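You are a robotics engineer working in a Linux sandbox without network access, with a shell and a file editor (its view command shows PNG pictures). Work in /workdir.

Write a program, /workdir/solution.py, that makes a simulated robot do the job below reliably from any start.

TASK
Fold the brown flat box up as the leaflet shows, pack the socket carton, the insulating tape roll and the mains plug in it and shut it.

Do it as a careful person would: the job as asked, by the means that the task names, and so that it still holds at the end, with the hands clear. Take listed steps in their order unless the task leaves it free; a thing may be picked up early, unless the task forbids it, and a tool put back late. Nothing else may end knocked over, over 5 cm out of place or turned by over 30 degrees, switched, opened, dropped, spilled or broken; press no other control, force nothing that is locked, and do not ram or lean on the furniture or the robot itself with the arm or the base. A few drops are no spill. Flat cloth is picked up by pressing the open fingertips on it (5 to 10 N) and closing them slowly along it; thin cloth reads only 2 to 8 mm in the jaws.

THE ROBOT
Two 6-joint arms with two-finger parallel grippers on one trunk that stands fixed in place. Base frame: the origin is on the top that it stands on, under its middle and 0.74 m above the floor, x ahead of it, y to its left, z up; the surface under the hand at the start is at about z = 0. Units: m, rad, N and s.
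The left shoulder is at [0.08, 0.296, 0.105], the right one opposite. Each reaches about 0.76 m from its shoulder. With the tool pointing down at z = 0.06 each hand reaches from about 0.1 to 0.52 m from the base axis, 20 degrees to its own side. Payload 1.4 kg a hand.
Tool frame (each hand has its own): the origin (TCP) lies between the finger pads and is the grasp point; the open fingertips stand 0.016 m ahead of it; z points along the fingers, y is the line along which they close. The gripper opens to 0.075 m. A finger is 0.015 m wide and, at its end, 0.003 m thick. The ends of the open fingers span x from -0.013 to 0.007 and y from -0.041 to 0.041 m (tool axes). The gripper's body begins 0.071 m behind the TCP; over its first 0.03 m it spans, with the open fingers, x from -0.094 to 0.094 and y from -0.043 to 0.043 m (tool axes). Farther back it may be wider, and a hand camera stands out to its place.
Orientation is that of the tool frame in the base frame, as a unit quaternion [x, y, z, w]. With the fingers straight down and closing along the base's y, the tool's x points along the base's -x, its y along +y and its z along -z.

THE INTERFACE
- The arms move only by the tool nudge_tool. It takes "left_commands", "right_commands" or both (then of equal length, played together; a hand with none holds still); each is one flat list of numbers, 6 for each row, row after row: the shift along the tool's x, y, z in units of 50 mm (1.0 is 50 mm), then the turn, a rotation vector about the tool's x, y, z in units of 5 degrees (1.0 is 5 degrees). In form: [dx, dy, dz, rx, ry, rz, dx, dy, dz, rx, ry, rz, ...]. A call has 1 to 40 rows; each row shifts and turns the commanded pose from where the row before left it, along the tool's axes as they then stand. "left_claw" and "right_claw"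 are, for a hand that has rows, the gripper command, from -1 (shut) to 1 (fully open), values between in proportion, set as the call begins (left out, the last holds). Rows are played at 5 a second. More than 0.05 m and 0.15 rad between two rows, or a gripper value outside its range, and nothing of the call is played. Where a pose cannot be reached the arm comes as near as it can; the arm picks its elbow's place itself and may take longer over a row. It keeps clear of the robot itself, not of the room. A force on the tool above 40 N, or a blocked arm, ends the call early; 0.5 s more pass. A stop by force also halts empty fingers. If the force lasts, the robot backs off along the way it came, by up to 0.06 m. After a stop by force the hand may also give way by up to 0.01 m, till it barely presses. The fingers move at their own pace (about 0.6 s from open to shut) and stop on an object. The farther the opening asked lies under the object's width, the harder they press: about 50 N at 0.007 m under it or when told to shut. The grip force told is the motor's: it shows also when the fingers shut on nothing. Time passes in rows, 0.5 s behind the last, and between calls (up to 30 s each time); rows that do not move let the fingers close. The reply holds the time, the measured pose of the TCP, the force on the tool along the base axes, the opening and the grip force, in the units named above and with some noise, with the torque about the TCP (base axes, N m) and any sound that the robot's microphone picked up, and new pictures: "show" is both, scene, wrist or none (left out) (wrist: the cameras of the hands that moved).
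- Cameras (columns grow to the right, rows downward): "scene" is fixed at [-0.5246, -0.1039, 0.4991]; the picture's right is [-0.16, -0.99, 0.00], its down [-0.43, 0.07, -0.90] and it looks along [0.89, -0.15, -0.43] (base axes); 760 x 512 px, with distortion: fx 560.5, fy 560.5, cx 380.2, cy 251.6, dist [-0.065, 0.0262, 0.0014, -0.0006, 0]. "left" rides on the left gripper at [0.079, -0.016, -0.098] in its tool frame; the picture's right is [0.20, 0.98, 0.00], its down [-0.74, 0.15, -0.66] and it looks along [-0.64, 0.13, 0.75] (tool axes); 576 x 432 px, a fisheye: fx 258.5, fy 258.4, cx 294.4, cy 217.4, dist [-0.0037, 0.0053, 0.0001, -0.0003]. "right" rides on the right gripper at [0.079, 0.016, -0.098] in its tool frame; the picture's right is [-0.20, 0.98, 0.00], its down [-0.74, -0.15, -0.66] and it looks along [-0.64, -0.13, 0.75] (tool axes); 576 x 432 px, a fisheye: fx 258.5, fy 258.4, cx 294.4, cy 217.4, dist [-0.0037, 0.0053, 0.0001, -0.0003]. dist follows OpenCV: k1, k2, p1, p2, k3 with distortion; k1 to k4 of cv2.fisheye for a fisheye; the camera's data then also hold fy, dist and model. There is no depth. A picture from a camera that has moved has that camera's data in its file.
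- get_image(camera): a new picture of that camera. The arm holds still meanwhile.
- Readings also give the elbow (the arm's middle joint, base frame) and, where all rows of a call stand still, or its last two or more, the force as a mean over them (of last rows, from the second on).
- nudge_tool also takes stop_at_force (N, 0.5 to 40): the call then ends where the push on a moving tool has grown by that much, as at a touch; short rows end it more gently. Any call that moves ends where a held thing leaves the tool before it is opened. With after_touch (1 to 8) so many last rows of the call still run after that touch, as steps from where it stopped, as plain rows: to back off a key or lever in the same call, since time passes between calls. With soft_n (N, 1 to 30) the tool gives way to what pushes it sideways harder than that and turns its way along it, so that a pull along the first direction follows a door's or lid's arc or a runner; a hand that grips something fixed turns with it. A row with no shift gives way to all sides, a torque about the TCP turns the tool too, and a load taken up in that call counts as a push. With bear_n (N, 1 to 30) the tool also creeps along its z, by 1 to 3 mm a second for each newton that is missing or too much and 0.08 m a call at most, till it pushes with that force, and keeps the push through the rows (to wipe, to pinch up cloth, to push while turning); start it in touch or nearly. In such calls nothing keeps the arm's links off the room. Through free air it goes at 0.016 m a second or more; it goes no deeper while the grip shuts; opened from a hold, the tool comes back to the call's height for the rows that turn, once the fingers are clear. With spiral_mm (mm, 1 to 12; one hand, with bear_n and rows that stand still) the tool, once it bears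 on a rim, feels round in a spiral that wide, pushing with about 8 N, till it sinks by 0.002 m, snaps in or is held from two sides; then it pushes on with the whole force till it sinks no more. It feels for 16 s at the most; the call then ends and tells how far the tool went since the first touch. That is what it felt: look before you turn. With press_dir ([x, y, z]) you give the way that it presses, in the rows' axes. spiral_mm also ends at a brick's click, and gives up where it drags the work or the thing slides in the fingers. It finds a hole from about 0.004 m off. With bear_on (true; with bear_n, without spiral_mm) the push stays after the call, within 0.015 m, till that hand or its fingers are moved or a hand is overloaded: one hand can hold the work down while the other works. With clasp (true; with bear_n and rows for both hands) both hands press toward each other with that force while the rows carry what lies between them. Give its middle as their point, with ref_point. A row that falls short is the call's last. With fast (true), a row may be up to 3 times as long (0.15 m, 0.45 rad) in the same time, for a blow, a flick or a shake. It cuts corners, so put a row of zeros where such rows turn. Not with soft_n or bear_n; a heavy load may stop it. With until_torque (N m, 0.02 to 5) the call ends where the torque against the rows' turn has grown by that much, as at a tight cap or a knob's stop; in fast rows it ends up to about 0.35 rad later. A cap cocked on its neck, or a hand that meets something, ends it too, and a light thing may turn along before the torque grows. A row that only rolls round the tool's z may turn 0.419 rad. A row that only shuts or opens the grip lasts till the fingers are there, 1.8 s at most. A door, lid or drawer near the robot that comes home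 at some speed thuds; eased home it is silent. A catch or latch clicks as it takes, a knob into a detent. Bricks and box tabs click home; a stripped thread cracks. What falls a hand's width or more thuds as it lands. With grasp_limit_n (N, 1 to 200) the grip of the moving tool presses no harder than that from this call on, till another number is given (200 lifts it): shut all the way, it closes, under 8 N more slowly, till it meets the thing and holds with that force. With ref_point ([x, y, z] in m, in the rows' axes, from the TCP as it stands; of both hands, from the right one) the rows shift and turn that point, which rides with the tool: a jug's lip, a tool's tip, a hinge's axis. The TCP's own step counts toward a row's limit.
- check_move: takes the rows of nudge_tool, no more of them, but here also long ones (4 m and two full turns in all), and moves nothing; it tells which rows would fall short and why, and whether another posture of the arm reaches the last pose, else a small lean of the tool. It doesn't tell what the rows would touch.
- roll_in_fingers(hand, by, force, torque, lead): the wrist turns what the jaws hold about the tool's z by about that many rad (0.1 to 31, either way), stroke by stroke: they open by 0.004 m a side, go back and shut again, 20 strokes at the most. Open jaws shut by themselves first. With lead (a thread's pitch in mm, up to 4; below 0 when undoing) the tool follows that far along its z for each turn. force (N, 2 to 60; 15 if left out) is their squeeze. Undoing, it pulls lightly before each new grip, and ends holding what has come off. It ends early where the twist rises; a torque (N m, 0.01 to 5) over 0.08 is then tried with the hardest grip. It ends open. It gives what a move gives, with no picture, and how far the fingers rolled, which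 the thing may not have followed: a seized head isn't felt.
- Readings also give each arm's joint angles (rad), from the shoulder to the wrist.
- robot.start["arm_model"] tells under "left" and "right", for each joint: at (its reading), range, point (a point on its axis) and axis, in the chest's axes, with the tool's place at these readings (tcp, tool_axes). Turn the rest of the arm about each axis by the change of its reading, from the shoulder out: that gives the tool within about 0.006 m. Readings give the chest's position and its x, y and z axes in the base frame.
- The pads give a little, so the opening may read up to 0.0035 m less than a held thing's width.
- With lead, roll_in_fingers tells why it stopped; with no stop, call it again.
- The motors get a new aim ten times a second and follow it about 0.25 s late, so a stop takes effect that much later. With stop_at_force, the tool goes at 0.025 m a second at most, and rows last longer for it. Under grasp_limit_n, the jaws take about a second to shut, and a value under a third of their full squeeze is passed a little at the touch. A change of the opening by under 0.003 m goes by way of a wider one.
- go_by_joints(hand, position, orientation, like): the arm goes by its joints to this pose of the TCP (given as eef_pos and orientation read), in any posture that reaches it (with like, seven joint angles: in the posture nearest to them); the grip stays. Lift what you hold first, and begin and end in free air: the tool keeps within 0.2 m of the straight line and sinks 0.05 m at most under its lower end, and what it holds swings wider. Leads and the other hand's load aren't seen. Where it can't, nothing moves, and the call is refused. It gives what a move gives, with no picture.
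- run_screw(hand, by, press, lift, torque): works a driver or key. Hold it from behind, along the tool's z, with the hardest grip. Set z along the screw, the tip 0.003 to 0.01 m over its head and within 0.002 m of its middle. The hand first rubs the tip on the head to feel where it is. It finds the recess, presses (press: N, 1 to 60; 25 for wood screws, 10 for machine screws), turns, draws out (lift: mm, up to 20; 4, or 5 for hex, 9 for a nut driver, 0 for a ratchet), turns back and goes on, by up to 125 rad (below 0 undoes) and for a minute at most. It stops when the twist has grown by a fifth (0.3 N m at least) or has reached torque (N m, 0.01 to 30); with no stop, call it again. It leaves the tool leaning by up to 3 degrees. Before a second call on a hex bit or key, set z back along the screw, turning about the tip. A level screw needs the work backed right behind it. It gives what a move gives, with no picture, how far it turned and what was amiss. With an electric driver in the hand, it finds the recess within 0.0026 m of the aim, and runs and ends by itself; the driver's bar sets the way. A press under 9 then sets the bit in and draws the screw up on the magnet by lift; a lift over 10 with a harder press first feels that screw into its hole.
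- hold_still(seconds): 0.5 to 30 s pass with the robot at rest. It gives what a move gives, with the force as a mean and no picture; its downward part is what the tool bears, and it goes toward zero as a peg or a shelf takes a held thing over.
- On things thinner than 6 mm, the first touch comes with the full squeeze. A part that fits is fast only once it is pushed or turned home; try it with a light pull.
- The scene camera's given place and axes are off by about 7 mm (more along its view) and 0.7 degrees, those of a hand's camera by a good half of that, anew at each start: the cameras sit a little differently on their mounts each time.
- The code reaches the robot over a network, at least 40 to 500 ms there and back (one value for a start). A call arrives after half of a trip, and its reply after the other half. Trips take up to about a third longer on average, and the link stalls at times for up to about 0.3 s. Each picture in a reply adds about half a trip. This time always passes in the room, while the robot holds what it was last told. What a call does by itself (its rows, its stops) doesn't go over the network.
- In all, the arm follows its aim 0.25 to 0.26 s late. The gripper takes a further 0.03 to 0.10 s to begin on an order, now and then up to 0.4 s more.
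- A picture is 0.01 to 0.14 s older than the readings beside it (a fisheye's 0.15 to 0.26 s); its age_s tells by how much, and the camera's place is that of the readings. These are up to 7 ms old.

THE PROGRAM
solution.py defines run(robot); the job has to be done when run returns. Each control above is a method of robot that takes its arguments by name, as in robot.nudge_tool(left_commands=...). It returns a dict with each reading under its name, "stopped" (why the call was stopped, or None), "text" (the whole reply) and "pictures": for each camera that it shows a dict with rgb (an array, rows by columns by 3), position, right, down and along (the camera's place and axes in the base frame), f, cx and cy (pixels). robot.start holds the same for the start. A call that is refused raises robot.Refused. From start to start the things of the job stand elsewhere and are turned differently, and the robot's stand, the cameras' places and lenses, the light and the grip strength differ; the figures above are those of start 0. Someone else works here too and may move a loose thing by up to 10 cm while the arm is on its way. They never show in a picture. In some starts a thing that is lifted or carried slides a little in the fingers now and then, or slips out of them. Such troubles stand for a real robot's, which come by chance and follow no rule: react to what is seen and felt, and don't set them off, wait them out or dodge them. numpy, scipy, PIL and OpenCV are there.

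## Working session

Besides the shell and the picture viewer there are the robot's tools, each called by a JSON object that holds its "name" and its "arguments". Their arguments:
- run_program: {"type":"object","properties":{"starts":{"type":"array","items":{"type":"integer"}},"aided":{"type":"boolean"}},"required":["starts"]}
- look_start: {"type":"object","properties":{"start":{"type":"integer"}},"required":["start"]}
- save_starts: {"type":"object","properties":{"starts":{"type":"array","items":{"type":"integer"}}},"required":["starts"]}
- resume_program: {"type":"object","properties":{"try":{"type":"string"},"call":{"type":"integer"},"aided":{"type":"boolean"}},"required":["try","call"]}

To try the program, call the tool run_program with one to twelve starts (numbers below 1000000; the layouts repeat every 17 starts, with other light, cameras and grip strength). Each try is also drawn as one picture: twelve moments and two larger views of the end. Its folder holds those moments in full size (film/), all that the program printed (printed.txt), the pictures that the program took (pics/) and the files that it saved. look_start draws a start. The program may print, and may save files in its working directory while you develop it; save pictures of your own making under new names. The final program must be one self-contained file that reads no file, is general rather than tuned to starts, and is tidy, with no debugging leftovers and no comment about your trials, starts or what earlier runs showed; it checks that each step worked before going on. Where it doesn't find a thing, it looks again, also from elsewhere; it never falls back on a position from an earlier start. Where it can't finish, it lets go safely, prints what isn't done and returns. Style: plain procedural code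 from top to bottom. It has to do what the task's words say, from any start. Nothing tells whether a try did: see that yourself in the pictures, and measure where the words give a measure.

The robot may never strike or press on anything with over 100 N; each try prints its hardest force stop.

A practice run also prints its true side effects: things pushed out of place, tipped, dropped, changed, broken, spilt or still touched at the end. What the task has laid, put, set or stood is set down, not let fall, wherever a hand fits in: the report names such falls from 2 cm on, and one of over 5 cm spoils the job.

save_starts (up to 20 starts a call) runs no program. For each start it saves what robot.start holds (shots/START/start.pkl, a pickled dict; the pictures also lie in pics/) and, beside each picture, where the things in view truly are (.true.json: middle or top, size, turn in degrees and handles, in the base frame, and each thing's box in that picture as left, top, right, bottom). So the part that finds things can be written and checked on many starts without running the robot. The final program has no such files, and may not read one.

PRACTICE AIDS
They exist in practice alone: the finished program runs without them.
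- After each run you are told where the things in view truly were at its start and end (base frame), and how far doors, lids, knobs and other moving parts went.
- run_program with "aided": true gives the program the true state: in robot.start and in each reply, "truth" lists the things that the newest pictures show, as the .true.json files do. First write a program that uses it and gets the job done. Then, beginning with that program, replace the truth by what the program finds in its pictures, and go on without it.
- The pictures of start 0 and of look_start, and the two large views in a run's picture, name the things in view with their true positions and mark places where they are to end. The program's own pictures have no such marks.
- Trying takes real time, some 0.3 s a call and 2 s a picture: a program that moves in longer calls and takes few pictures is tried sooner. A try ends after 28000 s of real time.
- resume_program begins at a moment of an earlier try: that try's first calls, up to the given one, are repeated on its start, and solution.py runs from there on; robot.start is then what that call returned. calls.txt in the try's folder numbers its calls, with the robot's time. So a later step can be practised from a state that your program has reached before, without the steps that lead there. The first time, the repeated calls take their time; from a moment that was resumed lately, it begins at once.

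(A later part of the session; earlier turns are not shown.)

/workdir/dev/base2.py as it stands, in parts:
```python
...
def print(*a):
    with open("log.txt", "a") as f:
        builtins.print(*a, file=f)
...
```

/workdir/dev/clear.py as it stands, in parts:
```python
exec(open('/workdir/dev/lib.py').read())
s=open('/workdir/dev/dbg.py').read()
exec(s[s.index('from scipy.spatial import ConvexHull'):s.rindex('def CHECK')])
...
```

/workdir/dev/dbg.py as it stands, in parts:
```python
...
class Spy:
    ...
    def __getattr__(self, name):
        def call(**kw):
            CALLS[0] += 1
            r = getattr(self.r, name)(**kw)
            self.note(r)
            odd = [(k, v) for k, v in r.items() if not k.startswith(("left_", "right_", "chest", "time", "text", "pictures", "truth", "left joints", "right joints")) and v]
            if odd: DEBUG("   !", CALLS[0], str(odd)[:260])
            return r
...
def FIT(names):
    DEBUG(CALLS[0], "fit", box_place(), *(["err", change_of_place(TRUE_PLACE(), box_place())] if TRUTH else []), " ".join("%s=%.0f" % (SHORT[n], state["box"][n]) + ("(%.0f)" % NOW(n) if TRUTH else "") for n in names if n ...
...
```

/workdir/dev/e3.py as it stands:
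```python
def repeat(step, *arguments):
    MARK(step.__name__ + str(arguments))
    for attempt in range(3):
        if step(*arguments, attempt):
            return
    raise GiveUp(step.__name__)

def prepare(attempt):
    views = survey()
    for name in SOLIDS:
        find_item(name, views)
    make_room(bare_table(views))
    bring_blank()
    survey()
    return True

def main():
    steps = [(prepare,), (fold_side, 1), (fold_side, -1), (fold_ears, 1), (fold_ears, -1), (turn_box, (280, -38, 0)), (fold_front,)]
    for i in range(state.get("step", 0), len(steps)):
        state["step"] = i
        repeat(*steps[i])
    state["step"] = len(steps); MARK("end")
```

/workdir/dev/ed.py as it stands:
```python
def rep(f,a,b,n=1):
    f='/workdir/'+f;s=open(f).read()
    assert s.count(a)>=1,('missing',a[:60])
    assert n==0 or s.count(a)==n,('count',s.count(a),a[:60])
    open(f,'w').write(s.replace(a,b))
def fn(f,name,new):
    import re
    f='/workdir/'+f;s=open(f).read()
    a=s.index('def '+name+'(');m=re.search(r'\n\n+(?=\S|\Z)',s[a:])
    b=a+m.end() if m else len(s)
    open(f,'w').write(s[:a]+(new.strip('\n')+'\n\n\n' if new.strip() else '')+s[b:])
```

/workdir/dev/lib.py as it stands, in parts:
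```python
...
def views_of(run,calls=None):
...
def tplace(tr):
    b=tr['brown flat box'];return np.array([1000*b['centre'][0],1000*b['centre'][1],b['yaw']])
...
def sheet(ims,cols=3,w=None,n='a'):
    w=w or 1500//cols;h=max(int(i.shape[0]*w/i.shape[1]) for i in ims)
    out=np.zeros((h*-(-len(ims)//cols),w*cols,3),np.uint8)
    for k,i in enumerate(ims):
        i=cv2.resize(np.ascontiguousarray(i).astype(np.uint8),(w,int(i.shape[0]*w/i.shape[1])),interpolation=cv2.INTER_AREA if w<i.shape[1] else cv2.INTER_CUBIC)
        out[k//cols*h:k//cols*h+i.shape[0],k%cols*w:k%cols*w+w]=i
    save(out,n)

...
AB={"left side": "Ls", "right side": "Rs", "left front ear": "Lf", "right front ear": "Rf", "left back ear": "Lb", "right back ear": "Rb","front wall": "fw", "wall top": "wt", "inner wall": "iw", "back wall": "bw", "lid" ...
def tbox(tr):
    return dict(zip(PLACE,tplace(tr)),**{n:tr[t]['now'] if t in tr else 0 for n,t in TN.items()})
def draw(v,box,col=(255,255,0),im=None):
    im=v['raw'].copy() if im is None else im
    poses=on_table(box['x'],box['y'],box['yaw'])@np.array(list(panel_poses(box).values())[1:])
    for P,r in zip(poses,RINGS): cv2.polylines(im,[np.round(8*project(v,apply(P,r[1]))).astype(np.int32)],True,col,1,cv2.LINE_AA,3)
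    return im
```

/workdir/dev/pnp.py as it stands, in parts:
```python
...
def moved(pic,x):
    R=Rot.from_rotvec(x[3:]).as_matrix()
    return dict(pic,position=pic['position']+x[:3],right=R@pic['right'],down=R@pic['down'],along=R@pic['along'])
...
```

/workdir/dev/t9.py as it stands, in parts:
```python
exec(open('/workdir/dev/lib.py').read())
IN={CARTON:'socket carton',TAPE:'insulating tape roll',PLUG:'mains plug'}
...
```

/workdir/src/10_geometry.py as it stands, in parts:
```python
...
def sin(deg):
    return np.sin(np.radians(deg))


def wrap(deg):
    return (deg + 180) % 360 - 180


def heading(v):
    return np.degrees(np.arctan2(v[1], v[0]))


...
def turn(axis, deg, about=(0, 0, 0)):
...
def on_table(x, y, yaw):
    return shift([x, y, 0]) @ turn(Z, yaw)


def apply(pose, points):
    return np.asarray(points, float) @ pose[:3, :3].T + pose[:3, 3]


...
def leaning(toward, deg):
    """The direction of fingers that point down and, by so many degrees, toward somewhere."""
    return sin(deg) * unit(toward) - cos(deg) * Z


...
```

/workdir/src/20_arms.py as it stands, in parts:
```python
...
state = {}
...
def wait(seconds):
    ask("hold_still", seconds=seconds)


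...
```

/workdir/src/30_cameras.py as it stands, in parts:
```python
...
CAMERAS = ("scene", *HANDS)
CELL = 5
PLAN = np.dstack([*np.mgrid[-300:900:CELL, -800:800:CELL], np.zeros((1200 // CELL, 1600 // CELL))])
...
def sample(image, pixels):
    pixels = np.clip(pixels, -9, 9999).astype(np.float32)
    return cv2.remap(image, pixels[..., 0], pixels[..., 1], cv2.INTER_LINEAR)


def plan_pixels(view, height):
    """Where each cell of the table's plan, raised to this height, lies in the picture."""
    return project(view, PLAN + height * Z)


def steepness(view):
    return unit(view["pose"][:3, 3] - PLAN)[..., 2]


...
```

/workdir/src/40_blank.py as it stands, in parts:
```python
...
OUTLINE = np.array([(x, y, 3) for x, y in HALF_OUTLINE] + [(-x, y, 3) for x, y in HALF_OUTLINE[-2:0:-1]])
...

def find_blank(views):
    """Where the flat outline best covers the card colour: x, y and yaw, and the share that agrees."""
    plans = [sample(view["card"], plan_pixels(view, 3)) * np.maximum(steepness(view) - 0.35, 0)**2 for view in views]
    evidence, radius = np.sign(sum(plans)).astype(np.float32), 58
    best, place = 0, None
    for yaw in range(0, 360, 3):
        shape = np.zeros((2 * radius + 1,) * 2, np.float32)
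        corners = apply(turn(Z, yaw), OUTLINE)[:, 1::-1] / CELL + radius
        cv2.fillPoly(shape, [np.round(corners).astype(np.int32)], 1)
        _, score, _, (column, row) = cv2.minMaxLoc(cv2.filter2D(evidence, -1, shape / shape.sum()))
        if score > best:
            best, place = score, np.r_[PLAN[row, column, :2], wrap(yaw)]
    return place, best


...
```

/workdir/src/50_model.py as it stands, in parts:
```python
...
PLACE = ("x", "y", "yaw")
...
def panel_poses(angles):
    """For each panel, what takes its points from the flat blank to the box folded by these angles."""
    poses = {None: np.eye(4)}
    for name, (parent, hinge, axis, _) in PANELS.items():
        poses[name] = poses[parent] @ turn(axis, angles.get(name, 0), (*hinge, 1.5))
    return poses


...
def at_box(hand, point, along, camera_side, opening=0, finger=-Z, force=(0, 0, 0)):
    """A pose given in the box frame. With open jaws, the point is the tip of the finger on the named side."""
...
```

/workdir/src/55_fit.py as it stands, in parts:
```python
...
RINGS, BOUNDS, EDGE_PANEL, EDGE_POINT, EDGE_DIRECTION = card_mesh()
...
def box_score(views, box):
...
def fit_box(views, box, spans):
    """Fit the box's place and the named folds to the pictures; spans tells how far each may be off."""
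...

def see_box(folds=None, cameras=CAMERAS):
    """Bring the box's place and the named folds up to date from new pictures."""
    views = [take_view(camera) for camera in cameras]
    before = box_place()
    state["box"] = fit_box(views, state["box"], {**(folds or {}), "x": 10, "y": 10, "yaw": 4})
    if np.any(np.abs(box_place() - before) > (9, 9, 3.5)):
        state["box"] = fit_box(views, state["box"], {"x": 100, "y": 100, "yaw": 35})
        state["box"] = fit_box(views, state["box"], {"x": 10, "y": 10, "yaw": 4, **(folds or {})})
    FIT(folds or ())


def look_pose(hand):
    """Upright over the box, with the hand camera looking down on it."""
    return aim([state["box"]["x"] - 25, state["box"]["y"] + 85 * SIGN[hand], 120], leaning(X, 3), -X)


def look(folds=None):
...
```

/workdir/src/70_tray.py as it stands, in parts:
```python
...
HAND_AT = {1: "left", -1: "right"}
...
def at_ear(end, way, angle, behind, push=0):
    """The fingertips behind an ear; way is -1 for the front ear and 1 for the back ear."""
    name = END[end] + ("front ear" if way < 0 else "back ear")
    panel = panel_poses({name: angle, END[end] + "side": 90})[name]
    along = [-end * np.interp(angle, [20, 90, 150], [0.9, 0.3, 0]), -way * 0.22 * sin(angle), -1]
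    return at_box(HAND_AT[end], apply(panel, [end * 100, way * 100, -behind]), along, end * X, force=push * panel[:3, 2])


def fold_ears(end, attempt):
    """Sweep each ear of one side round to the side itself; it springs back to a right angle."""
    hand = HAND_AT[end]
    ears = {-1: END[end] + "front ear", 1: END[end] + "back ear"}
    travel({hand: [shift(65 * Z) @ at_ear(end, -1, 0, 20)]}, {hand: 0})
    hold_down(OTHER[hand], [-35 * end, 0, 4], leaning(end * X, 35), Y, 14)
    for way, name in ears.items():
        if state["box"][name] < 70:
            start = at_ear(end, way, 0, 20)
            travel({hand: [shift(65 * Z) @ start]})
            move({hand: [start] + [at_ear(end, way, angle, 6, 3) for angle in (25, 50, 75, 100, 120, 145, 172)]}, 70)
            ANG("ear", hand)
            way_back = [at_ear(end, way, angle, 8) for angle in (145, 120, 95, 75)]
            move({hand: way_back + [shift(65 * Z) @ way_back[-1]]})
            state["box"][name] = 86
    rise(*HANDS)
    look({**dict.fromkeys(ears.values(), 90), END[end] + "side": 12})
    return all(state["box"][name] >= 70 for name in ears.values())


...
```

```bash
cd /workdir && ./lg | grep -v "^calib\|  item\|~\|^carry\|held" | cut -c1-150
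```

```text
== 050_start0
MARK prepare() 0 t 0.0
blank [ 320. -320. -138.] 0.92 [ 294. -321. -137.]
blank [ 315. -320. -138.] 0.92 [ 294. -321. -137.]
survey 18 views llllllrrrrrrrrrslr
gauge [-17.6  -8.6  -1.8]
drag [-11.1 138.2 -55. ]
blank [ 275. -215. -180.] 0.85 [ 275.1 -215.5  178.2]
drag [-15.3 131.4 -55. ]
blank [ 270. -110.  138.] 0.91 [ 267.5 -108.2  138.2]
drag [-22.9 126.  -55. ]
blank [245. -10. 102.] 0.83 [244.7  -8.4 100.2]
drag [  6.2  12.5 -15. ]
blank [250.   5.  93.] 0.84 [250.2   7.5  91.2]
blank [250.   5.  93.] 0.84 [250.2   7.5  91.2]
blank [250.   5.  93.] 0.83 [250.2   7.5  91.2]
survey 20 views llllllrrrrrrrrrlrllllllllrrrrrrrrrslr
 [ 251.6    8.5   92.3]]
 [ 251.7    8.3   92.3]]
gauge [-5.3 -6.7 -0.7]
MARK fold_side(1,) 128 t 195.9
   ? left [145.   0.  86.] unreachable -0.11 0.03 2.38 0.90 0.39 -0.18
   ? left [141.   0.  22.] unreachable -0.09 0.22 2.50 0.54 0.39 -0.13
   ? left [137.   0.  18.] unreachable -0.07 0.22 2.51 0.48 0.39 -0.08
133 push l[129 -2 18.9] F[9 -1 2] o34.5 |   
134 lift l[110 -2 55.3] F[7 0 2] o34.0 | Rs=54  
   ? left [135.  -0.  47.] unreachable -0.06 0.11 2.48 0.60 0.38 -0.06
   ? left [137.   0.  22.] unreachable -0.07 0.21 2.51 0.50 0.39 -0.08
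136 top l[64 1 27.7] F[8 1 5] o34.0 | Rs=136 Rf=-2 Rb=-2  
143 fit [252.9   7.7  92.3] err [1.1 0.3 0. ] Rs=82(81)
MARK fold_side(-1,) 143 t 254.5
148 push r[-128 2 18.6] F[-10 0 -0] o34.5 | Rs=81  
149 lift r[-105 1 55.7] F[-4 -7 -1] o34.1 | Ls=21  
151 top r[-56 2 34.3] F[-5 -1 6] o33.9 | Ls=136 Lf=-2 Lb=-2  
158 fit [251.7   8.6  92.6] err [0.  1.3 0.3] Ls=82(82)
MARK fold_ears(1,) 158 t 307.6
163 ear l[79 -22 5.4] F[-6 -6 0] o0.1 | Ls=82 Rs=72 Rf=172  
   ? left [113. 100.  10.] unreachable 0.85 -0.76 2.81 0.48 1.14 -0.54
   ! 165 [('left hand out of reach, approached as far as the arm can', "row 6 (row 6: the arm would meet the robot's body; short by 0.006 m and 0.017 
   ! 166 [('stopped', "stopped (left hand): the arm was blocked (arm near the robot's body); the commanded pose is now the measured one"), ('stops so 
   ! 167 [('stops so far', 1)]
167 ear l[92 22 10.2] F[3 4 1] o0.1 | Rf=88 Rb=2 off [ 45. -51.  -1.] 
   ! 168 [('stops so far', 1)]
   ! 169 [('stops so far', 1)]
   ! 170 [('stops so far', 1)]
   ! 171 [('stops so far', 1)]
174 fit [329.3 -49.8  97.1] err [39.3  4.3  1.8] Rf=91(88) Rb=-2(2) Rs=82(81)
   ! 175 [('stops so far', 1)]
   ! 176 [('stops so far', 1)]
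   ! 177 [('stops so far', 1)]
   ! 178 [('stops so far', 1)]
   ! 179 [('stops so far', 1)]
179 ear l[105 29 19.7] F[5 4 3] o0.1 | Rs=92 off [-30. -26.   8.] 
   ! 180 [('stops so far', 1)]
   ! 181 [('stops so far', 1)]
   ! 182 [('stops so far', 1)]
185 fit [427.4 -66.3 105.8] err [133.   28.9 -12.5] Rf=125(88) Rb=-4(1) Rs=83(81)
   ! 186 [('stops so far', 1)]
   ! 187 [('stops so far', 1)]
   ! 188 [('stops so far', 1)]
   ! 189 [('stops so far', 1)]
   ! 190 [('stops so far', 1)]
190 ear l[89 11 11.0] F[4 3 -1] o0.1 | Rs=81 off [-135.  -33.   13.] 
   ! 191 [('stops so far', 1)]
   ! 192 [('stops so far', 1)]
   ! 193 [('left hand out of reach, approached as far as the arm can', 'row 9 (row 9: joint 4 at its end (1 is at the shoulder); short by 0.005 m and 
   refused it found no way there; nothing moved
197 fit [410.  -56.  108.2] err [117.6  43.2 -11.1] Rf=125(88) Rb=-2(1) Rs=111(81)
Traceback (most recent call last):
  File "solution.py", line 1268, in run
    main()
  File "solution.py", line 1292, in main
    repeat(*steps[i])
  File "solution.py", line 1277, in repeat
    raise GiveUp(step.__name__)
<run_path>.GiveUp: fold_ears

== 050_start8
MARK prepare() 0 t 0.0
blank [ 195. -235.   84.] 0.82 [ 198. -221.   85.]
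blank [ 195. -235.   84.] 0.83 [ 198. -221.   85.]
survey 14 views lllllrrrrrrslr
gauge [ 0.3 -3.7 -0.2]
drag [ 49.4 214.4   4.9]
blank [245. -55.  87.] 0.9 [247.8 -54.8  86.8]
drag [ 6.2 68.8  3.8]
blank [255.   5.  87.] 0.91 [257.    2.1  86.8]
blank [255.   5.  87.] 0.91 [257.    2.1  86.8]
blank [255.   5.  87.] 0.91 [257.    2.1  86.8]
survey 21 views lllllrrrrrrslrllllllllrrrrrrrrrrslr
 [ 256.5    3.6   87.4]]
 [ 256.6    4.6   87.5]]
gauge [ 0.6 -1.4  0.5]
MARK fold_side(1,) 119 t 232.8
124 push l[128 2 20.3] F[10 1 0] o34.1 |   
125 lift l[114 0 51.9] F[9 -4 1] o34.2 | Rs=47  
127 top l[59 -0 33.9] F[8 4 6] o34.0 | Rs=136 Rf=-3 Rb=-3  
134 fit [256.4   4.6  87.7] err [-1.2 -0.   0.2] Rs=84(82)
MARK fold_side(-1,) 134 t 297.0
139 push r[-129 0 17.8] F[-13 -1 5] o34.1 | Rs=82 Rf=-1 Rb=-1  
140 lift r[-109 -1 54.8] F[-6 -3 -0] o34.1 | Ls=56  
142 top r[-57 1 34.2] F[-6 3 8] o33.8 | Ls=137 Lf=-4 Lb=-4  
149 fit [256.4   4.8  87.6] err [-1.2 -0.8  0.1] Ls=84(82)
MARK fold_ears(1,) 149 t 356.3
154 ear l[82 -23 6.9] F[-3 -4 0] o0.2 | Ls=82 Rs=74 Lf=-1 Rf=172 Lb=-1  
157 ear l[82 13 10.0] F[-1 1 1] o0.2 | Rf=90 Rb=172  
163 fit [255.8   5.5  87.6] err [-1.9 -0.1  0.1] Rf=94(90) Rb=90(91) Rs=75(74)
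MARK fold_ears(-1,) 163 t 396.1
168 ear r[-80 -20 5.3] F[8 -7 -1] o0.0 | Ls=74 Rs=88 Lf=172 Rf=47 Rb=91  
   ? right [-113.  100.   10.] unreachable 0.89 -0.68 2.79 0.40 1.16 -0.50
   ! 170 [('right hand out of reach, approached as far as the arm can', "row 6 (row 6: the arm would meet the robot's body; short by 0.006 m and 0.017
   refused it found no way there; nothing moved
   ! 172 [('right hand out of reach, approached as far as the arm can', "row 1 (row 1: the arm would meet the robot's body; short by 0.012 m and 0.0 r
172 ear r[-110 96 74.3] F[2 -4 4] o0.0 | Lf=90 off [3. 0. 1.] 
179 fit [257.8   3.2  87.4] err [-0.9 -2.4 -1.1] Lf=92(90) Lb=-1(-1) Ls=79(74)
   ? right [-113.  100.   10.] unreachable 0.87 -0.68 2.79 0.41 1.15 -0.52
   ! 183 [('right hand out of reach, approached as far as the arm can', "row 7 (row 7: the arm would meet the robot's body; short by 0.006 m and 0.0 r
   refused it found no way there; nothing moved
   ! 185 [('right hand out of reach, approached as far as the arm can', "row 1 (row 1: the arm would meet the robot's body; short by 0.013 m and 0.0 r
185 ear r[-109 94 76.0] F[2 -3 1] o0.0 | Rs=92 Rf=50  
192 fit [258.2   3.2  87.6] err [-0.5 -2.4 -0.9] Lf=92(90) Lb=-0(-1) Ls=79(74)
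   ? right [-113.  100.   10.] unreachable 0.87 -0.68 2.79 0.41 1.15 -0.53
   ! 196 [('right hand out of reach, approached as far as the arm can', "row 7 (row 7: the arm would meet the robot's body; short by 0.009 m and 0.0 r
   refused it found no way there; nothing moved
   ! 198 [('right hand out of reach, approached as far as the arm can', "row 1 (row 1: the arm would meet the robot's body; short by 0.009 m and 0.0 r
198 ear r[-112 93 69.5] F[-0 -1 1] o0.0 | Rs=90 Rf=52  
205 fit [259.3   2.9  87.6] err [-0.3 -2.7 -0.8] Lf=90(90) Lb=-0(-1) Ls=79(74)
Traceback (most recent call last):
  File "solution.py", line 1268, in run
    main()
  File "solution.py", line 1292, in main
    repeat(*steps[i])
  File "solution.py", line 1277, in repeat
    raise GiveUp(step.__name__)
<run_path>.GiveUp: fold_ears
```

```bash
cd /workdir && cd dev && python3 - <<'E'
from ed import *
rep('dev/dbg.py','"left joints", "right joints"','"left joints", "right joints", "stops so"')
rep('src/70_tray.py','''    along = [-end * np.interp(angle, [20, 90, 150], [0.9, 0.3, 0]), -way * 0.22 * sin(angle), -1]
    return at_box(HAND_AT[end], apply(panel, [end * 100, way * 100, -behind]), along, end * X, force=push * panel[:3, 2])''',
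'''    along = [-end * np.interp(angle, [20, 90, 150], [0.7 - 0.2 * way, 0.3, 0]), -way * 0.22 * sin(angle), -1]
    camera_side = [end, -np.interp(angle, [60, 130], [1, 0]) * (way > 0), 0]
    return at_box(HAND_AT[end], apply(panel, [end * 100, way * 100, -behind]), along, camera_side,
                  force=push * panel[:3, 2])''')
rep('src/70_tray.py','[-35 * end, 0, 4], leaning(end * X, 35), Y, 14)','[-30 * end, 22, 4], leaning(end * X, 35), Y, 14)')
rep('src/70_tray.py','''120, 145, 172)]}, 70)
''','''120, 145, 164)]}, 70)
            wait(8)
''')
fn('src/40_blank.py','find_blank','''
def find_footprint(views, shapes, yaws):
    """The x, y and yaw at which these shapes best cover card colour on the table, and the share that agrees."""
    plans = [sample(view["card"], plan_pixels(view, 3)) * np.maximum(steepness(view) - 0.35, 0)**2 for view in views]
    evidence, radius = np.sign(sum(plans)).astype(np.float32), 58
    best, place = -2, None
    for yaw in yaws:
        footprint = np.zeros((2 * radius + 1,) * 2, np.float32)
        for shape in shapes:
            cv2.fillPoly(footprint, [np.round(apply(turn(Z, yaw), shape)[:, 1::-1] / CELL + radius).astype(np.int32)], 1)
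        _, score, _, (column, row) = cv2.minMaxLoc(cv2.filter2D(evidence, -1, footprint / footprint.sum()))
        if score > best:
            best, place = score, np.r_[PLAN[row, column, :2], wrap(yaw)]
    return place, best
''')
rep('src/40_blank.py','find_blank(views)','find_footprint(views, [OUTLINE], range(0, 360, 3))',2)
fn('src/55_fit.py','see_box','''
def see_box(folds=None, cameras=CAMERAS):
    """Bring the box's place and the named folds up to date from new pictures; search widely if it has moved."""
    views = [take_view(camera) for camera in cameras]
    before = state["box"]
    box = fit_box(views, before, {**(folds or {}), "x": 10, "y": 10, "yaw": 4})
    if any(abs(box[key] - before[key]) > limit for key, limit in zip(PLACE, (9, 9, 3.5))):
        shapes = [apply(pose, ring) for pose, ring in zip(list(panel_poses(before).values())[1:], RINGS[:, 1])]
        place, _ = find_footprint(views, shapes, before["yaw"] + np.arange(-60, 61, 4))
        guesses = [{**before, **dict(zip(PLACE, guess))} for guess in (place, [box[key] for key in PLACE])]
        guesses = [fit_box(views, guess, {"x": 30, "y": 30, "yaw": 12}) for guess in guesses]
        box = max(guesses, key=lambda guess: box_score(views, guess))
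        box = fit_box(views, box, {**(folds or {}), "x": 10, "y": 10, "yaw": 4})
    state["box"] = box
    FIT(folds or ())
''')
rep('dev/lib.py','def tbox(tr):\n    return dict(zip(PLACE,tplace(tr)),','def tbox(tr,G=np.eye(4)):\n    F=G@on_table(*tplace(tr))\n    return dict(zip(PLACE,(*F[:2,3],heading(F[:3,0]))),')
E
cd .. && cat > dev/t10.py <<'E'
exec(open('/workdir/dev/lib.py').read())
run=sys.argv[1];c=int(sys.argv[2]);BA={v:k for k,v in AB.items()}
folds={BA[a.split('=')[0]]:float(a.split('=')[1]) for a in sys.argv[3:]}
V={v['name']:v for v in views_of(run,range(c-2,c+1))};v=list(V.values())[-1]
take_view=V.get;FIT=lambda f:0
state['box']=v['box'];T=tbox(v['truth'],v['gauge']) if v['truth'] else v['box'];t=time.time();see_box(folds,list(V))
print('%.1fs'%(time.time()-t),' '.join('%s %.0f(%.0f)'%(AB[k],state['box'][k],T[k]) for k in [*PLACE,*folds]))
sheet([draw(v,state['box']) for v in V.values()],3,520)
E
python3 dev/t10.py 050_start0 174 Rf=90 Rb=90; python3 dev/t10.py 050_start0 185 Rf=90 Rb=90; ./mk dev/e3.py runs/050_start0/m158.pkl && echo ok
```

```text
4.5s x 290(290) y -54(-54) yaw 95(95) Rf 92(88) Rb 3(2)
4.3s x 294(294) y -94(-95) yaw 118(118) Rf 90(88) Rb 2(1)
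ok
```

{"name": "resume_program", "arguments": {"try": "050_start0", "call": 158, "aided": true}}

```text
start 0: the program ran to its end; ended at 491 s after 90 calls; force stops 0; side effects: none; picture: runs/051_start0/film.png
truly, at the start (base frame, m): brown flat box middle [0.294, -0.321, 0.002], turned -137.0 degrees; socket carton middle [0.055, -0.102, 0.013], turned 111.0 degrees; brown flat box inside top [0.295, -0.322, 0.003], turned -137.0 degrees; insulating tape roll middle [0.526, -0.588, 0.009], turned 90.0 degrees; mains plug middle [0.586, -0.346, 0.01], turned 153.0 degrees; brown flat box left back ear middle [0.435, -0.304, 0.002], turned to 0.0 degrees (shut 90.0, open 0.0); brown flat box left side middle [0.378, -0.243, 0.002], turned to 0.0 degrees (shut 90.0, open 0.0); brown flat box back wall middle [0.352, -0.382, 0.002], turned to -0.0 degrees (shut 90.0, open 0.0); brown flat box left lid wing middle [0.483, -0.372, 0.002], turned to 0.0 degrees (shut 90.0, open 0.0); brown flat box left front ear middle [0.319, -0.18, 0.002], turned to -0.0 degrees (shut 90.0, open 0.0); brown flat box lid middle [0.405, -0.44, 0.002], turned to -0.0 degrees (shut 90.0, open 0.0); brown flat box front wall middle [0.237, -0.259, 0.002], turned to -0.0 degrees (shut 90.0, open 0.0); brown flat box wall top middle [0.219, -0.24, 0.002], turned to -0.0 degrees (shut 90.0, open 0.0); brown flat box lid flap middle [0.456, -0.495, 0.002], turned to 0.0 degrees (shut 90.0, open 0.0); brown flat box right back ear middle [0.268, -0.46, 0.002], turned to 0.0 degrees (shut 90.0, open 0.0); brown flat box inner wall middle [0.202, -0.221, 0.002], turned to 0.0 degrees (shut 90.0, open 0.0)
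truly, at the end (base frame, m): brown flat box middle [0.276, -0.026, 0.002], turned 89.0 degrees; socket carton middle [0.217, 0.343, 0.013], turned 142.0 degrees; brown flat box inside top [0.274, -0.026, 0.003], turned 89.0 degrees; insulating tape roll middle [0.526, -0.588, 0.009], turned 90.0 degrees; mains plug middle [0.586, -0.346, 0.01], turned 153.0 degrees; brown flat box left front ear middle [0.334, -0.098, 0.032], turned to 88.8 degrees (shut 90.0, open 0.0); brown flat box right front ear middle [0.332, 0.042, 0.03], turned to 94.5 degrees (shut 90.0, open 0.0); brown flat box right side middle [0.277, 0.07, 0.024], turned to 77.8 degrees (shut 90.0, open 0.0); brown flat box left side middle [0.274, -0.125, 0.023], turned to 71.8 degrees (shut 90.0, open 0.0); brown flat box right back ear middle [0.223, 0.046, 0.029], turned to 101.2 degrees (shut 90.0, open 0.0); brown flat box left back ear middle [0.222, -0.1, 0.031], turned to 101.8 degrees (shut 90.0, open 0.0); brown flat box front wall middle [0.36, -0.027, 0.002], turned to 0.9 degrees (shut 90.0, open 0.0); brown flat box wall top middle [0.386, -0.028, 0.002], turned to 1.3 degrees (shut 90.0, open 0.0); brown flat box back wall middle [0.191, -0.025, 0.002], turned to 0.0 degrees (shut 90.0, open 0.0); brown flat box inner wall middle [0.411, -0.028, 0.004], turned to 1.3 degrees (shut 90.0, open 0.0); brown flat box right lid wing middle [0.111, 0.079, 0.002], turned to 0.2 degrees (shut 90.0, open 0.0)
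truly, parts that move: brown flat box left back ear turns from 90 (shut) to 0 (open) degrees: 0 at the start, -5.7 to 172 on the way, 101.8 at the end; brown flat box left side turns from 90 (shut) to 0 (open) degrees: 0 at the start, 0 to 137.2 on the way, 71.8 at the end; brown flat box back wall turns from 90 (shut) to 0 (open) degrees: -0 at the start, -7.2 to 0.3 on the way, 0 at the end; brown flat box left lid wing turns from 90 (shut) to 0 (open) degrees: 0 at the start, 0 to 1.4 on the way, 1.4 at the end; brown flat box left front ear turns from 90 (shut) to 0 (open) degrees: -0 at the start, -5.7 to 151.9 on the way, 88.8 at the end; brown flat box lid turns from 90 (shut) to 0 (open) degrees: -0 at the start, -5.4 to 0.3 on the way, 0.3 at the end; brown flat box front wall turns from 90 (shut) to 0 (open) degrees: -0 at the start, -0.1 to 0.9 on the way, 0.9 at the end; brown flat box wall top turns from 90 (shut) to 0 (open) degrees: -0 at the start, -0 to 1.3 on the way, 1.3 at the end
```

```bash
cd /workdir && ./lg | cut -c1-150 | head -90
```

```text
== 051_start0
MARK fold_ears(1,) 158 t 308.0
164 ear l[77 -21 5.3] F[-1 -2 -0] o0.2 | Ls=82 Rs=74 Rf=168  
   ? left [81. 99. 10.] unreachable 1.34 -0.46 2.65 0.50 1.57 -1.02
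   ? left [64. 91. 10.] unreachable 1.39 -0.31 2.56 0.49 1.67 -0.98
168 ear l[79 14 8.0] F[0 0 0] o0.2 | Rs=78 Rf=100 Rb=172  
   ? left [54. 78. 10.] unreachable 1.37 -0.18 2.45 0.52 1.71 -0.88
   ! 171 [('right hand out of reach, approached as far as the arm can', 'row 15 (row 15: the arm would meet the other arm; short by 0.004 m and 0.035 
   refused it found no way there; nothing moved
175 fit [252.7   8.6  92.4] err [0.9 1.3 0.1] Rf=109(100) Rb=101(103) Rs=80(78)
MARK fold_ears(-1,) 175 t 357.5
   ! 181 [('right hand out of reach, approached as far as the arm can', 'row 16 (row 16: the arm would meet the other arm; short by 0.014 m and 0.105 
182 ear r[-47 -55 9.4] F[-2 -0 -0] o0.0 | Ls=90 Rs=92 Lf=93 Rb=126 off [-2.  5. -0.] 
   ! 183 [('right hand out of reach, approached as far as the arm can', 'row 1 (row 1: the arm would meet the other arm; short by 0.009 m and 0.087 ra
   ! 184 [('right hand out of reach, approached as far as the arm can', 'row 1 (row 1: the arm would meet the other arm; short by 0.011 m and 0.052 ra
   ? right [-64.  91.  10.] unreachable 1.34 -0.29 2.54 0.47 1.62 -1.10
187 ear r[-79 19 9.1] F[-1 1 0] o0.0 | Ls=76 Rs=90 Lf=62 Lb=172 Rb=102 off [5. 5. 2.] 
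   ~ 189 brown flat box [0.263, 0.02, 0.002] -> [0.239, 0.012, 0.002] 
   ! 190 [('stopped', 'stopped in row 15 (left hand): the arm was blocked (arm near the other arm); the commanded pose is now the measured one'), ('st
   refused it found no way there; nothing moved
195 fit [234.1   5.   93.3] err [ 0.4 -0.6 -1. ] Lf=60(62) Lb=103(102) Ls=80(76)
   ! 201 [('right hand out of reach, approached as far as the arm can', 'row 21 (row 21: the arm would meet the other arm; short by 0.008 m and 0.035 
202 ear r[-69 -25 6.1] F[2 -2 -0] o0.0 | Ls=73 Rs=82 Lf=152 Rf=95 Lb=102  
   ! 205 [('stopped', 'stopped in row 11 (left hand): the arm was blocked (arm near the other arm); the commanded pose is now the measured one'), ('st
   refused it found no way there; nothing moved
210 fit [233.4   5.   93.6] err [-0.3  0.4 -0.7] Lf=93(90) Lb=99(102) Ls=73(72)
MARK turn_box((280, -38, 0),) 210 t 445.0
   ~ 215 brown flat box [0.239, 0.011, 0.002] -> [0.288, -0.031, 0.002] 
216 slid l[94 25 23.1] F[-2 3 -1] o2.2 | Rs=87 Lf=90 off [ 3. -1.  1.] 
   ! 218 [('left hand out of reach, approached as far as the arm can', 'row 2 (row 2: joint 4 at its end (1 is at the shoulder); short by 0.008 m and 
   ~ 219 brown flat box [0.289, -0.032, 0.002] -> [0.287, -0.039, 0.061] 15
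   ! 219 [('right hand out of reach, approached as far as the arm can', 'row 12 (row 12: the arm would meet the other arm; short by 0.006 m and 0.017 
   refused it found no way there; nothing moved
224 fit [322.3 -36.2 -85.8] err [  38.2    2.8 -175.1] 
   ~ 225 brown flat box [0.29, -0.032, 0.07] -> [0.276, -0.026, 0.002] 
   ! 225 [('left hand out of reach, approached as far as the arm can', 'row 5 (row 5: the arm would meet the other arm; short by 0.004 m and 0.07 rad)
   refused it found no way there; nothing moved
   ! 228 [('left hand out of reach, approached as far as the arm can', 'row 10 (row 10: the arm would meet the other arm; short by 0.006 m and 0.07 ra
229 slid l[1 -13 71.8] F[0 -0 0] o0.2 | Rs=78 off [-52.   3. 174.] 
   ! 231 [('left hand out of reach, approached as far as the arm can', 'row 2 (row 2: joint 4 at its end (1 is at the shoulder); short by 0.01 m and 0
   refused it found no way there; nothing moved
236 fit [320.3 -37.1 -88.5] err [  50.1   -4.2 -176.8] 
   ! 237 [('left hand out of reach, approached as far as the arm can', 'row 1 (row 1: the arm would meet the other arm; short by 0.003 m and 0.122 rad
   refused it found no way there; nothing moved
   ! 239 [('left hand out of reach, approached as far as the arm can', 'row 1 (row 1: the arm would meet the other arm; short by 0.004 m and 0.052 rad
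240 slid l[-85 -21 121.6] F[-1 -2 -1] o0.1 |  off [-50.   4. 177.] 
   ! 243 [('right hand out of reach, approached as far as the arm can', 'row 1 (row 1: the arm would meet the other arm; short by 0.028 m and 0.105 ra
   refused it found no way there; nothing moved
248 fit [313.4 -37.1 -88.5] err [  43.2   -4.2 -176.8] 
Traceback (most recent call last):
  File "solution.py", line 1276, in run
    main()
    ~~~~^^
  File "solution.py", line 1301, in main
    repeat(*steps[i])
    ~~~~~~^^^^^^^^^^^
  File "solution.py", line 1286, in repeat
    raise GiveUp(step.__name__)
<run_path>.GiveUp: turn_box
```

```bash
cd /workdir && ls src dev && wc -l src/* dev/*.py && cat mk lg && cat src/10_geometry.py src/20_arms.py
```

```text
dev:
base0.py
base1.py
base2.py
blank.npy
clear.py
col.py
crops.py
dbg.py
dbg_old.py
e1.py
e2.py
e3.py
ed.py
errfit.py
errfit2.py
exp.py
exp1.py
exp_lift.py
exp_views.py
kin.py
last
lib.py
plans.py
plans2.py
pnp.py
pv.py
sight.pkl
src_old
steps.py
t1.py
t10.py
t2.py
t3.py
t4.py
t5.py
t6.py
t7.py
t8.py
t9.py
tools.py
track.py

src:
10_geometry.py
20_arms.py
30_cameras.py
40_blank.py
50_model.py
55_fit.py
60_items.py
65_carry.py
70_tray.py
    93 src/10_geometry.py
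   193 src/20_arms.py
    98 src/30_cameras.py
   185 src/40_blank.py
    55 src/50_model.py
   100 src/55_fit.py
    88 src/60_items.py
   157 src/65_carry.py
   197 src/70_tray.py
    51 dev/base0.py
    83 dev/base1.py
    46 dev/base2.py
    34 dev/clear.py
    19 dev/col.py
    13 dev/crops.py
   113 dev/dbg.py
   103 dev/dbg_old.py
    12 dev/e1.py
    18 dev/e2.py
    22 dev/e3.py
    11 dev/ed.py
    20 dev/errfit.py
    24 dev/errfit2.py
    28 dev/exp.py
    38 dev/exp1.py
    32 dev/exp_lift.py
    24 dev/exp_views.py
    54 dev/kin.py
    45 dev/lib.py
    17 dev/plans.py
    14 dev/plans2.py
    65 dev/pnp.py
     6 dev/pv.py
   207 dev/steps.py
    10 dev/t1.py
     8 dev/t10.py
    15 dev/t2.py
    24 dev/t3.py
    12 dev/t4.py
    29 dev/t5.py
    18 dev/t6.py
    15 dev/t7.py
    12 dev/t8.py
    17 dev/t9.py
    47 dev/tools.py
    26 dev/track.py
  2498 total
#!/bin/bash
# usage: ./mk exp_file [mark.pkl]
cd /workdir
cat src/[1-8]*.py dev/dbg.py > solution.py
[ -n "$2" ] && echo "BLOB = '$(base64 -w0 $2)'" >> solution.py
cat $1 >> solution.py
python3 -m py_compile solution.py
#!/bin/bash
n=${1:-$(ls /workdir/runs | tail -1 | cut -c1-3)}
for d in /workdir/runs/${n}*; do echo "== $(basename $d)"; cat $d/log.txt; done
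"""Fold a flat mailer box, pack three things in it and shut it.

Lengths are in millimetres and angles in degrees, except joint angles (radians).
A pose is a 4 x 4 matrix. The pose of a hand has its origin between the fingertips.
"""
from itertools import product

import cv2
import numpy as np
from numpy.linalg import inv, norm
from scipy.optimize import least_squares
from scipy.spatial.transform import Rotation

X, Y, Z = np.eye(3)


class GiveUp(Exception):
    """A step could not be done."""


# ---------------------------------------------------------------- geometry

def cos(deg):
    return np.cos(np.radians(deg))


def sin(deg):
    return np.sin(np.radians(deg))


def wrap(deg):
    return (deg + 180) % 360 - 180


def heading(v):
    return np.degrees(np.arctan2(v[1], v[0]))


def unit(v):
    v = np.asarray(v, float)
    return v / (norm(v, axis=-1, keepdims=True) + 1e-12)


def shift(v):
    pose = np.eye(4)
    pose[:3, 3] = v
    return pose


def turn(axis, deg, about=(0, 0, 0)):
    x, y, z = axis
    cross = np.array([[0, -z, y], [z, 0, -x], [-y, x, 0]])
    pose = np.eye(4)
    pose[:3, :3] += sin(deg) * cross + (1 - cos(deg)) * cross @ cross
    pose[:3, 3] = about - pose[:3, :3] @ about
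    return pose


def on_table(x, y, yaw):
    return shift([x, y, 0]) @ turn(Z, yaw)


def apply(pose, points):
    return np.asarray(points, float) @ pose[:3, :3].T + pose[:3, 3]


def from_vector(v):
    """The pose of a shift and a rotation vector."""
    return shift(v[:3]) @ turn(unit(v[3:]), norm(v[3:]))


def to_vector(pose):
    return np.r_[pose[:3, 3], np.degrees(Rotation.from_matrix(pose[:3, :3]).as_rotvec())]


def leaning(toward, deg):
    """The direction of fingers that point down and, by so many degrees, toward somewhere."""
    return sin(deg) * unit(toward) - cos(deg) * Z


def at_height(pose, z):
    return shift((z - pose[2, 3]) * Z) @ pose


def aim(point, along, camera_side):
    """The pose at a point with z along the fingers and x toward the hand camera's side."""
    z = unit(along)
    y = unit(np.cross(z, camera_side))
    pose = shift(point)
    pose[:3, :3] = np.c_[np.cross(y, z), y, z]
    return pose


# ---------------------------------------------------------------- the arms

HANDS = ("left", "right")
SIGN = {"left": 1, "right": -1}
OTHER = {"left": "right", "right": "left"}
SHOULDER = {hand: np.array([60.0, 300 * SIGN[hand], 105]) for hand in HANDS}
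UPPER_ARM, FOREARM, WRIST, HAND_LENGTH, CRANK, TIP = 264, 252.2, 74, 182.3, 44, 16
ELBOW_KINK = 0.2401
JOINT_LOW = np.array([-2.583, -1.535, 0.035, -1.535, 0.035, -2.059])
JOINT_HIGH = np.array([2.583, 2.059, 3.054, 1.535, 3.106, 2.059])
JOINT_STIFFNESS = np.array([80e3, 80e3, 80e3, 40e3, 10e3, 10e3])
OPEN = 75

state = {}


def forward(hand, q):
    """The hand's pose at these joint angles, and a point on and the axis of each joint."""
    m = -SIGN[hand]
    a = np.degrees(q)
    base = shift(SHOULDER[hand]) @ turn(Z, m * a[0])
    shoulder = base @ shift(20 * X) @ turn(Y, a[1])
    elbow = shoulder @ shift(UPPER_ARM * Z) @ turn(Y, np.degrees(q[2] - ELBOW_KINK))
    wrist = elbow @ shift(FOREARM * Z) @ turn(Y, np.degrees(q[3] + ELBOW_KINK))
    palm = wrist @ shift(WRIST * Z) @ turn(X, m * (a[4] - 90)) @ turn(Z, m * a[5])
    points = np.array([link[:3, 3] for link in (base, shoulder, elbow, wrist, palm, palm)])
    axes = np.array([m * Z, base[:3, 1], base[:3, 1], base[:3, 1], m * wrist[:3, 0], m * palm[:3, 2]])
    return palm @ shift([CRANK, 0, HAND_LENGTH]), points, axes


def inverse(hand, pose):
    """The joint angles for a pose, and how far they keep from their limits."""
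    m = -SIGN[hand]
    palm = apply(pose, [-CRANK, 0, -HAND_LENGTH]) - SHOULDER[hand]
    local = turn(Z, -heading(palm)) @ pose
    pitch = np.arctan2(local[0, 2], local[2, 2]) % (2 * np.pi)
    side = -np.arcsin(np.clip(local[1, 2], -1, 1))
    roll = np.arctan2(local[1, 0], local[1, 1])
    out, up = norm(palm[:2]) - 20 - WRIST * np.sin(pitch), palm[2] - WRIST * np.cos(pitch)
    stretch = (out**2 + up**2 - UPPER_ARM**2 - FOREARM**2) / (2 * UPPER_ARM * FOREARM)
    bend = np.arccos(np.clip(stretch, -1, 1))
    lift = np.arctan2(out, up) - np.arctan2(FOREARM * np.sin(bend), UPPER_ARM + FOREARM * np.cos(bend))
    q = np.array([m * np.radians(heading(palm)), lift, bend + ELBOW_KINK,
                  pitch - lift - bend - ELBOW_KINK, np.pi / 2 + m * side, m * roll])
    return q, min(np.min(q - JOINT_LOW), np.min(JOINT_HIGH - q), 0.97 - stretch)


def ask(control, **arguments):
    """Use one of the robot's controls; keep its readings and count the clicks that it heard."""
    reply = getattr(state["robot"], control)(**arguments)
    state["reply"] = {**state["reply"], **reply}
    state["clicks"] += str(reply.get("heard")).count("click")
    return reply


def read_pose(hand):
    pose = shift(1000 * np.array(state["reply"][hand + "_eef_pos"]))
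    pose[:3, :3] = Rotation.from_quat(state["reply"][hand + "_orientation"]).as_matrix()
    return pose @ shift(TIP * Z)


def read_opening(hand):
    return 1000 * state["reply"][hand + "_opening"]


def base_error(hand, errors):
    return shift(SHOULDER[hand]) @ from_vector(errors[hand]["base"]) @ shift(-SHOULDER[hand])


def calibrated(hand, q, errors):
    """Where the hand truly is when the motors read these joint angles."""
    return base_error(hand, errors) @ forward(hand, q + errors[hand]["joints"])[0]


def command_for(hand, pose):
    """What the motors must be told for the hand to be truly at this pose."""
    q = inverse(hand, inv(base_error(hand, state["errors"])) @ pose)[0]
    return forward(hand, q - state["errors"][hand]["joints"])[0]


def true_pose(hand):
    return calibrated(hand, inverse(hand, read_pose(hand))[0], state["errors"])


def goal_pose(hand):
    return calibrated(hand, inverse(hand, state["command"][hand])[0], state["errors"])


def pressing(hand, pose, force):
    """The pose to command so that the soft arm, stopped at this pose, pushes with this force."""
    q = inverse(hand, pose)[0]
    _, points, axes = forward(hand, q)
    return forward(hand, q + np.cross(axes, pose[:3, 3] - points) @ force / JOINT_STIFFNESS)[0]


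def play(paths, jaws=None, **options):
    """Send true poses, one for each row; tell whether all of them were played."""
    for first in range(0, max(map(len, paths.values())), 40):
        order = dict(options)
        for hand, path in paths.items():
            rows = []
            for pose in path[first:first + 40]:
                command = command_for(hand, pose)
                step = shift(TIP * Z) @ inv(state["command"][hand]) @ command @ shift(-TIP * Z)
                rows += (to_vector(step) / [50, 50, 50, 5, 5, 5]).tolist()
                state["command"][hand] = command
            order[hand + "_commands"] = rows
            if jaws and hand in jaws and first == 0:
                order[hand + "_claw"] = float(2 * jaws[hand] / OPEN - 1)
        reply = ask("nudge_tool", **order)
        halted = [hand for hand in HANDS if reply["stopped"] or any(hand + " hand out of" in key for key in reply)]
        for hand in halted:
            state["command"][hand] = read_pose(hand)
            state["adrift"].add(hand)
        if halted:
            return False
    return True


def straight(hand, start, end, part):
    return start @ from_vector(part * to_vector(inv(start) @ end))


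def swung(hand, start, end, part):
    """Between two poses by the joints, with the height changing evenly."""
    pose = forward(hand, (1 - part) * inverse(hand, start)[0] + part * inverse(hand, end)[0])[0]
    return at_height(pose, (1 - part) * start[2, 3] + part * end[2, 3])


def move(goals, speed=100, jaws=None, between=straight, **options):
    """Take each hand through its list of poses, at about this speed in mm/s."""
    paths = {hand: [goal_pose(hand)] for hand in goals}
    for k in range(max(map(len, goals.values()))):
        legs = {hand: (paths[hand][-1], poses[min(k, len(poses) - 1)]) for hand, poses in goals.items()}
        rows = 1
        for hand, leg in legs.items():
            marks = [between(hand, *leg, part) for part in np.linspace(0, 1, 5)]
            steps = 4 * np.array([to_vector(inv(a) @ b) for a, b in zip(marks, marks[1:])])
            rows = max(rows, norm(steps[:, :3], axis=1).max() * 5 / speed, norm(steps[:, 3:], axis=1).max() / 7)
        rows = int(np.ceil(rows))
        for hand, leg in legs.items():
            paths[hand] += [between(hand, *leg, (i + 1) / rows) for i in range(rows)]
    return play({hand: path[1:] for hand, path in paths.items()}, jaws, **options)


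def travel(goals, jaws=None):
    """Take hands through free air. After a stop, tie the command to a known pose again."""
    move(goals, 190, jaws, swung)
    for hand in sorted(state["adrift"] & set(goals)):
        command = command_for(hand, goals[hand][-1])
        try:
            reply = ask("go_by_joints", hand=hand, position=(apply(command, -TIP * Z) / 1000).tolist(),
                        orientation=Rotation.from_matrix(command[:3, :3]).as_quat().tolist(),
                        like=np.insert(inverse(hand, command)[0], 2, 0).tolist())
        except state["robot"].Refused as refusal:
            DEBUG("   refused", refusal)
            continue
        state["command"][hand] = read_pose(hand) if reply["stopped"] else command
        if not reply["stopped"]:
            state["adrift"].remove(hand)
    return not state["adrift"] & set(goals)


def catch_up(goals):
    """Add to the command what the soft arms still lag behind these poses along the table."""
    for _ in range(2):
        lags = {hand: (pose - true_pose(hand))[:3, 3] * (1, 1, 0) for hand, pose in goals.items()}
        if 3 < max(map(norm, lags.values())) < 40:
            move({hand: [shift(lag) @ goal_pose(hand)] * 2 for hand, lag in lags.items()}, 60)


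def rise(*hands, height=70):
    """Take the push off, then lift the hands straight up."""
    move({hand: [true_pose(hand), at_height(true_pose(hand), max(height, true_pose(hand)[2, 3]))] for hand in hands})


def set_jaws(hand, opening, **options):
    play({hand: [goal_pose(hand)] * 4}, {hand: opening}, **options)
    return read_opening(hand)


def wait(seconds):
    ask("hold_still", seconds=seconds)


def reachable(hand, pose):
    """Whether the joints allow the pose and the arm keeps clear of its own base and the pole."""
    corners = apply(pose, [[0, 0, 0], [95, 0, -120], [-90, 0, -80], [-CRANK, 0, -HAND_LENGTH]])[:, :2]
    arm = np.linspace(SHOULDER[hand][:2], corners[-1], 12)
    clear = min(norm(corners - arm[0], axis=1).min(), norm(corners, axis=1).min(), norm(arm, axis=1).min() + 20) > 100
    return clear and inverse(hand, pose)[1] > 0.03 and inverse(hand, command_for(hand, pose))[1] > 0.03
```

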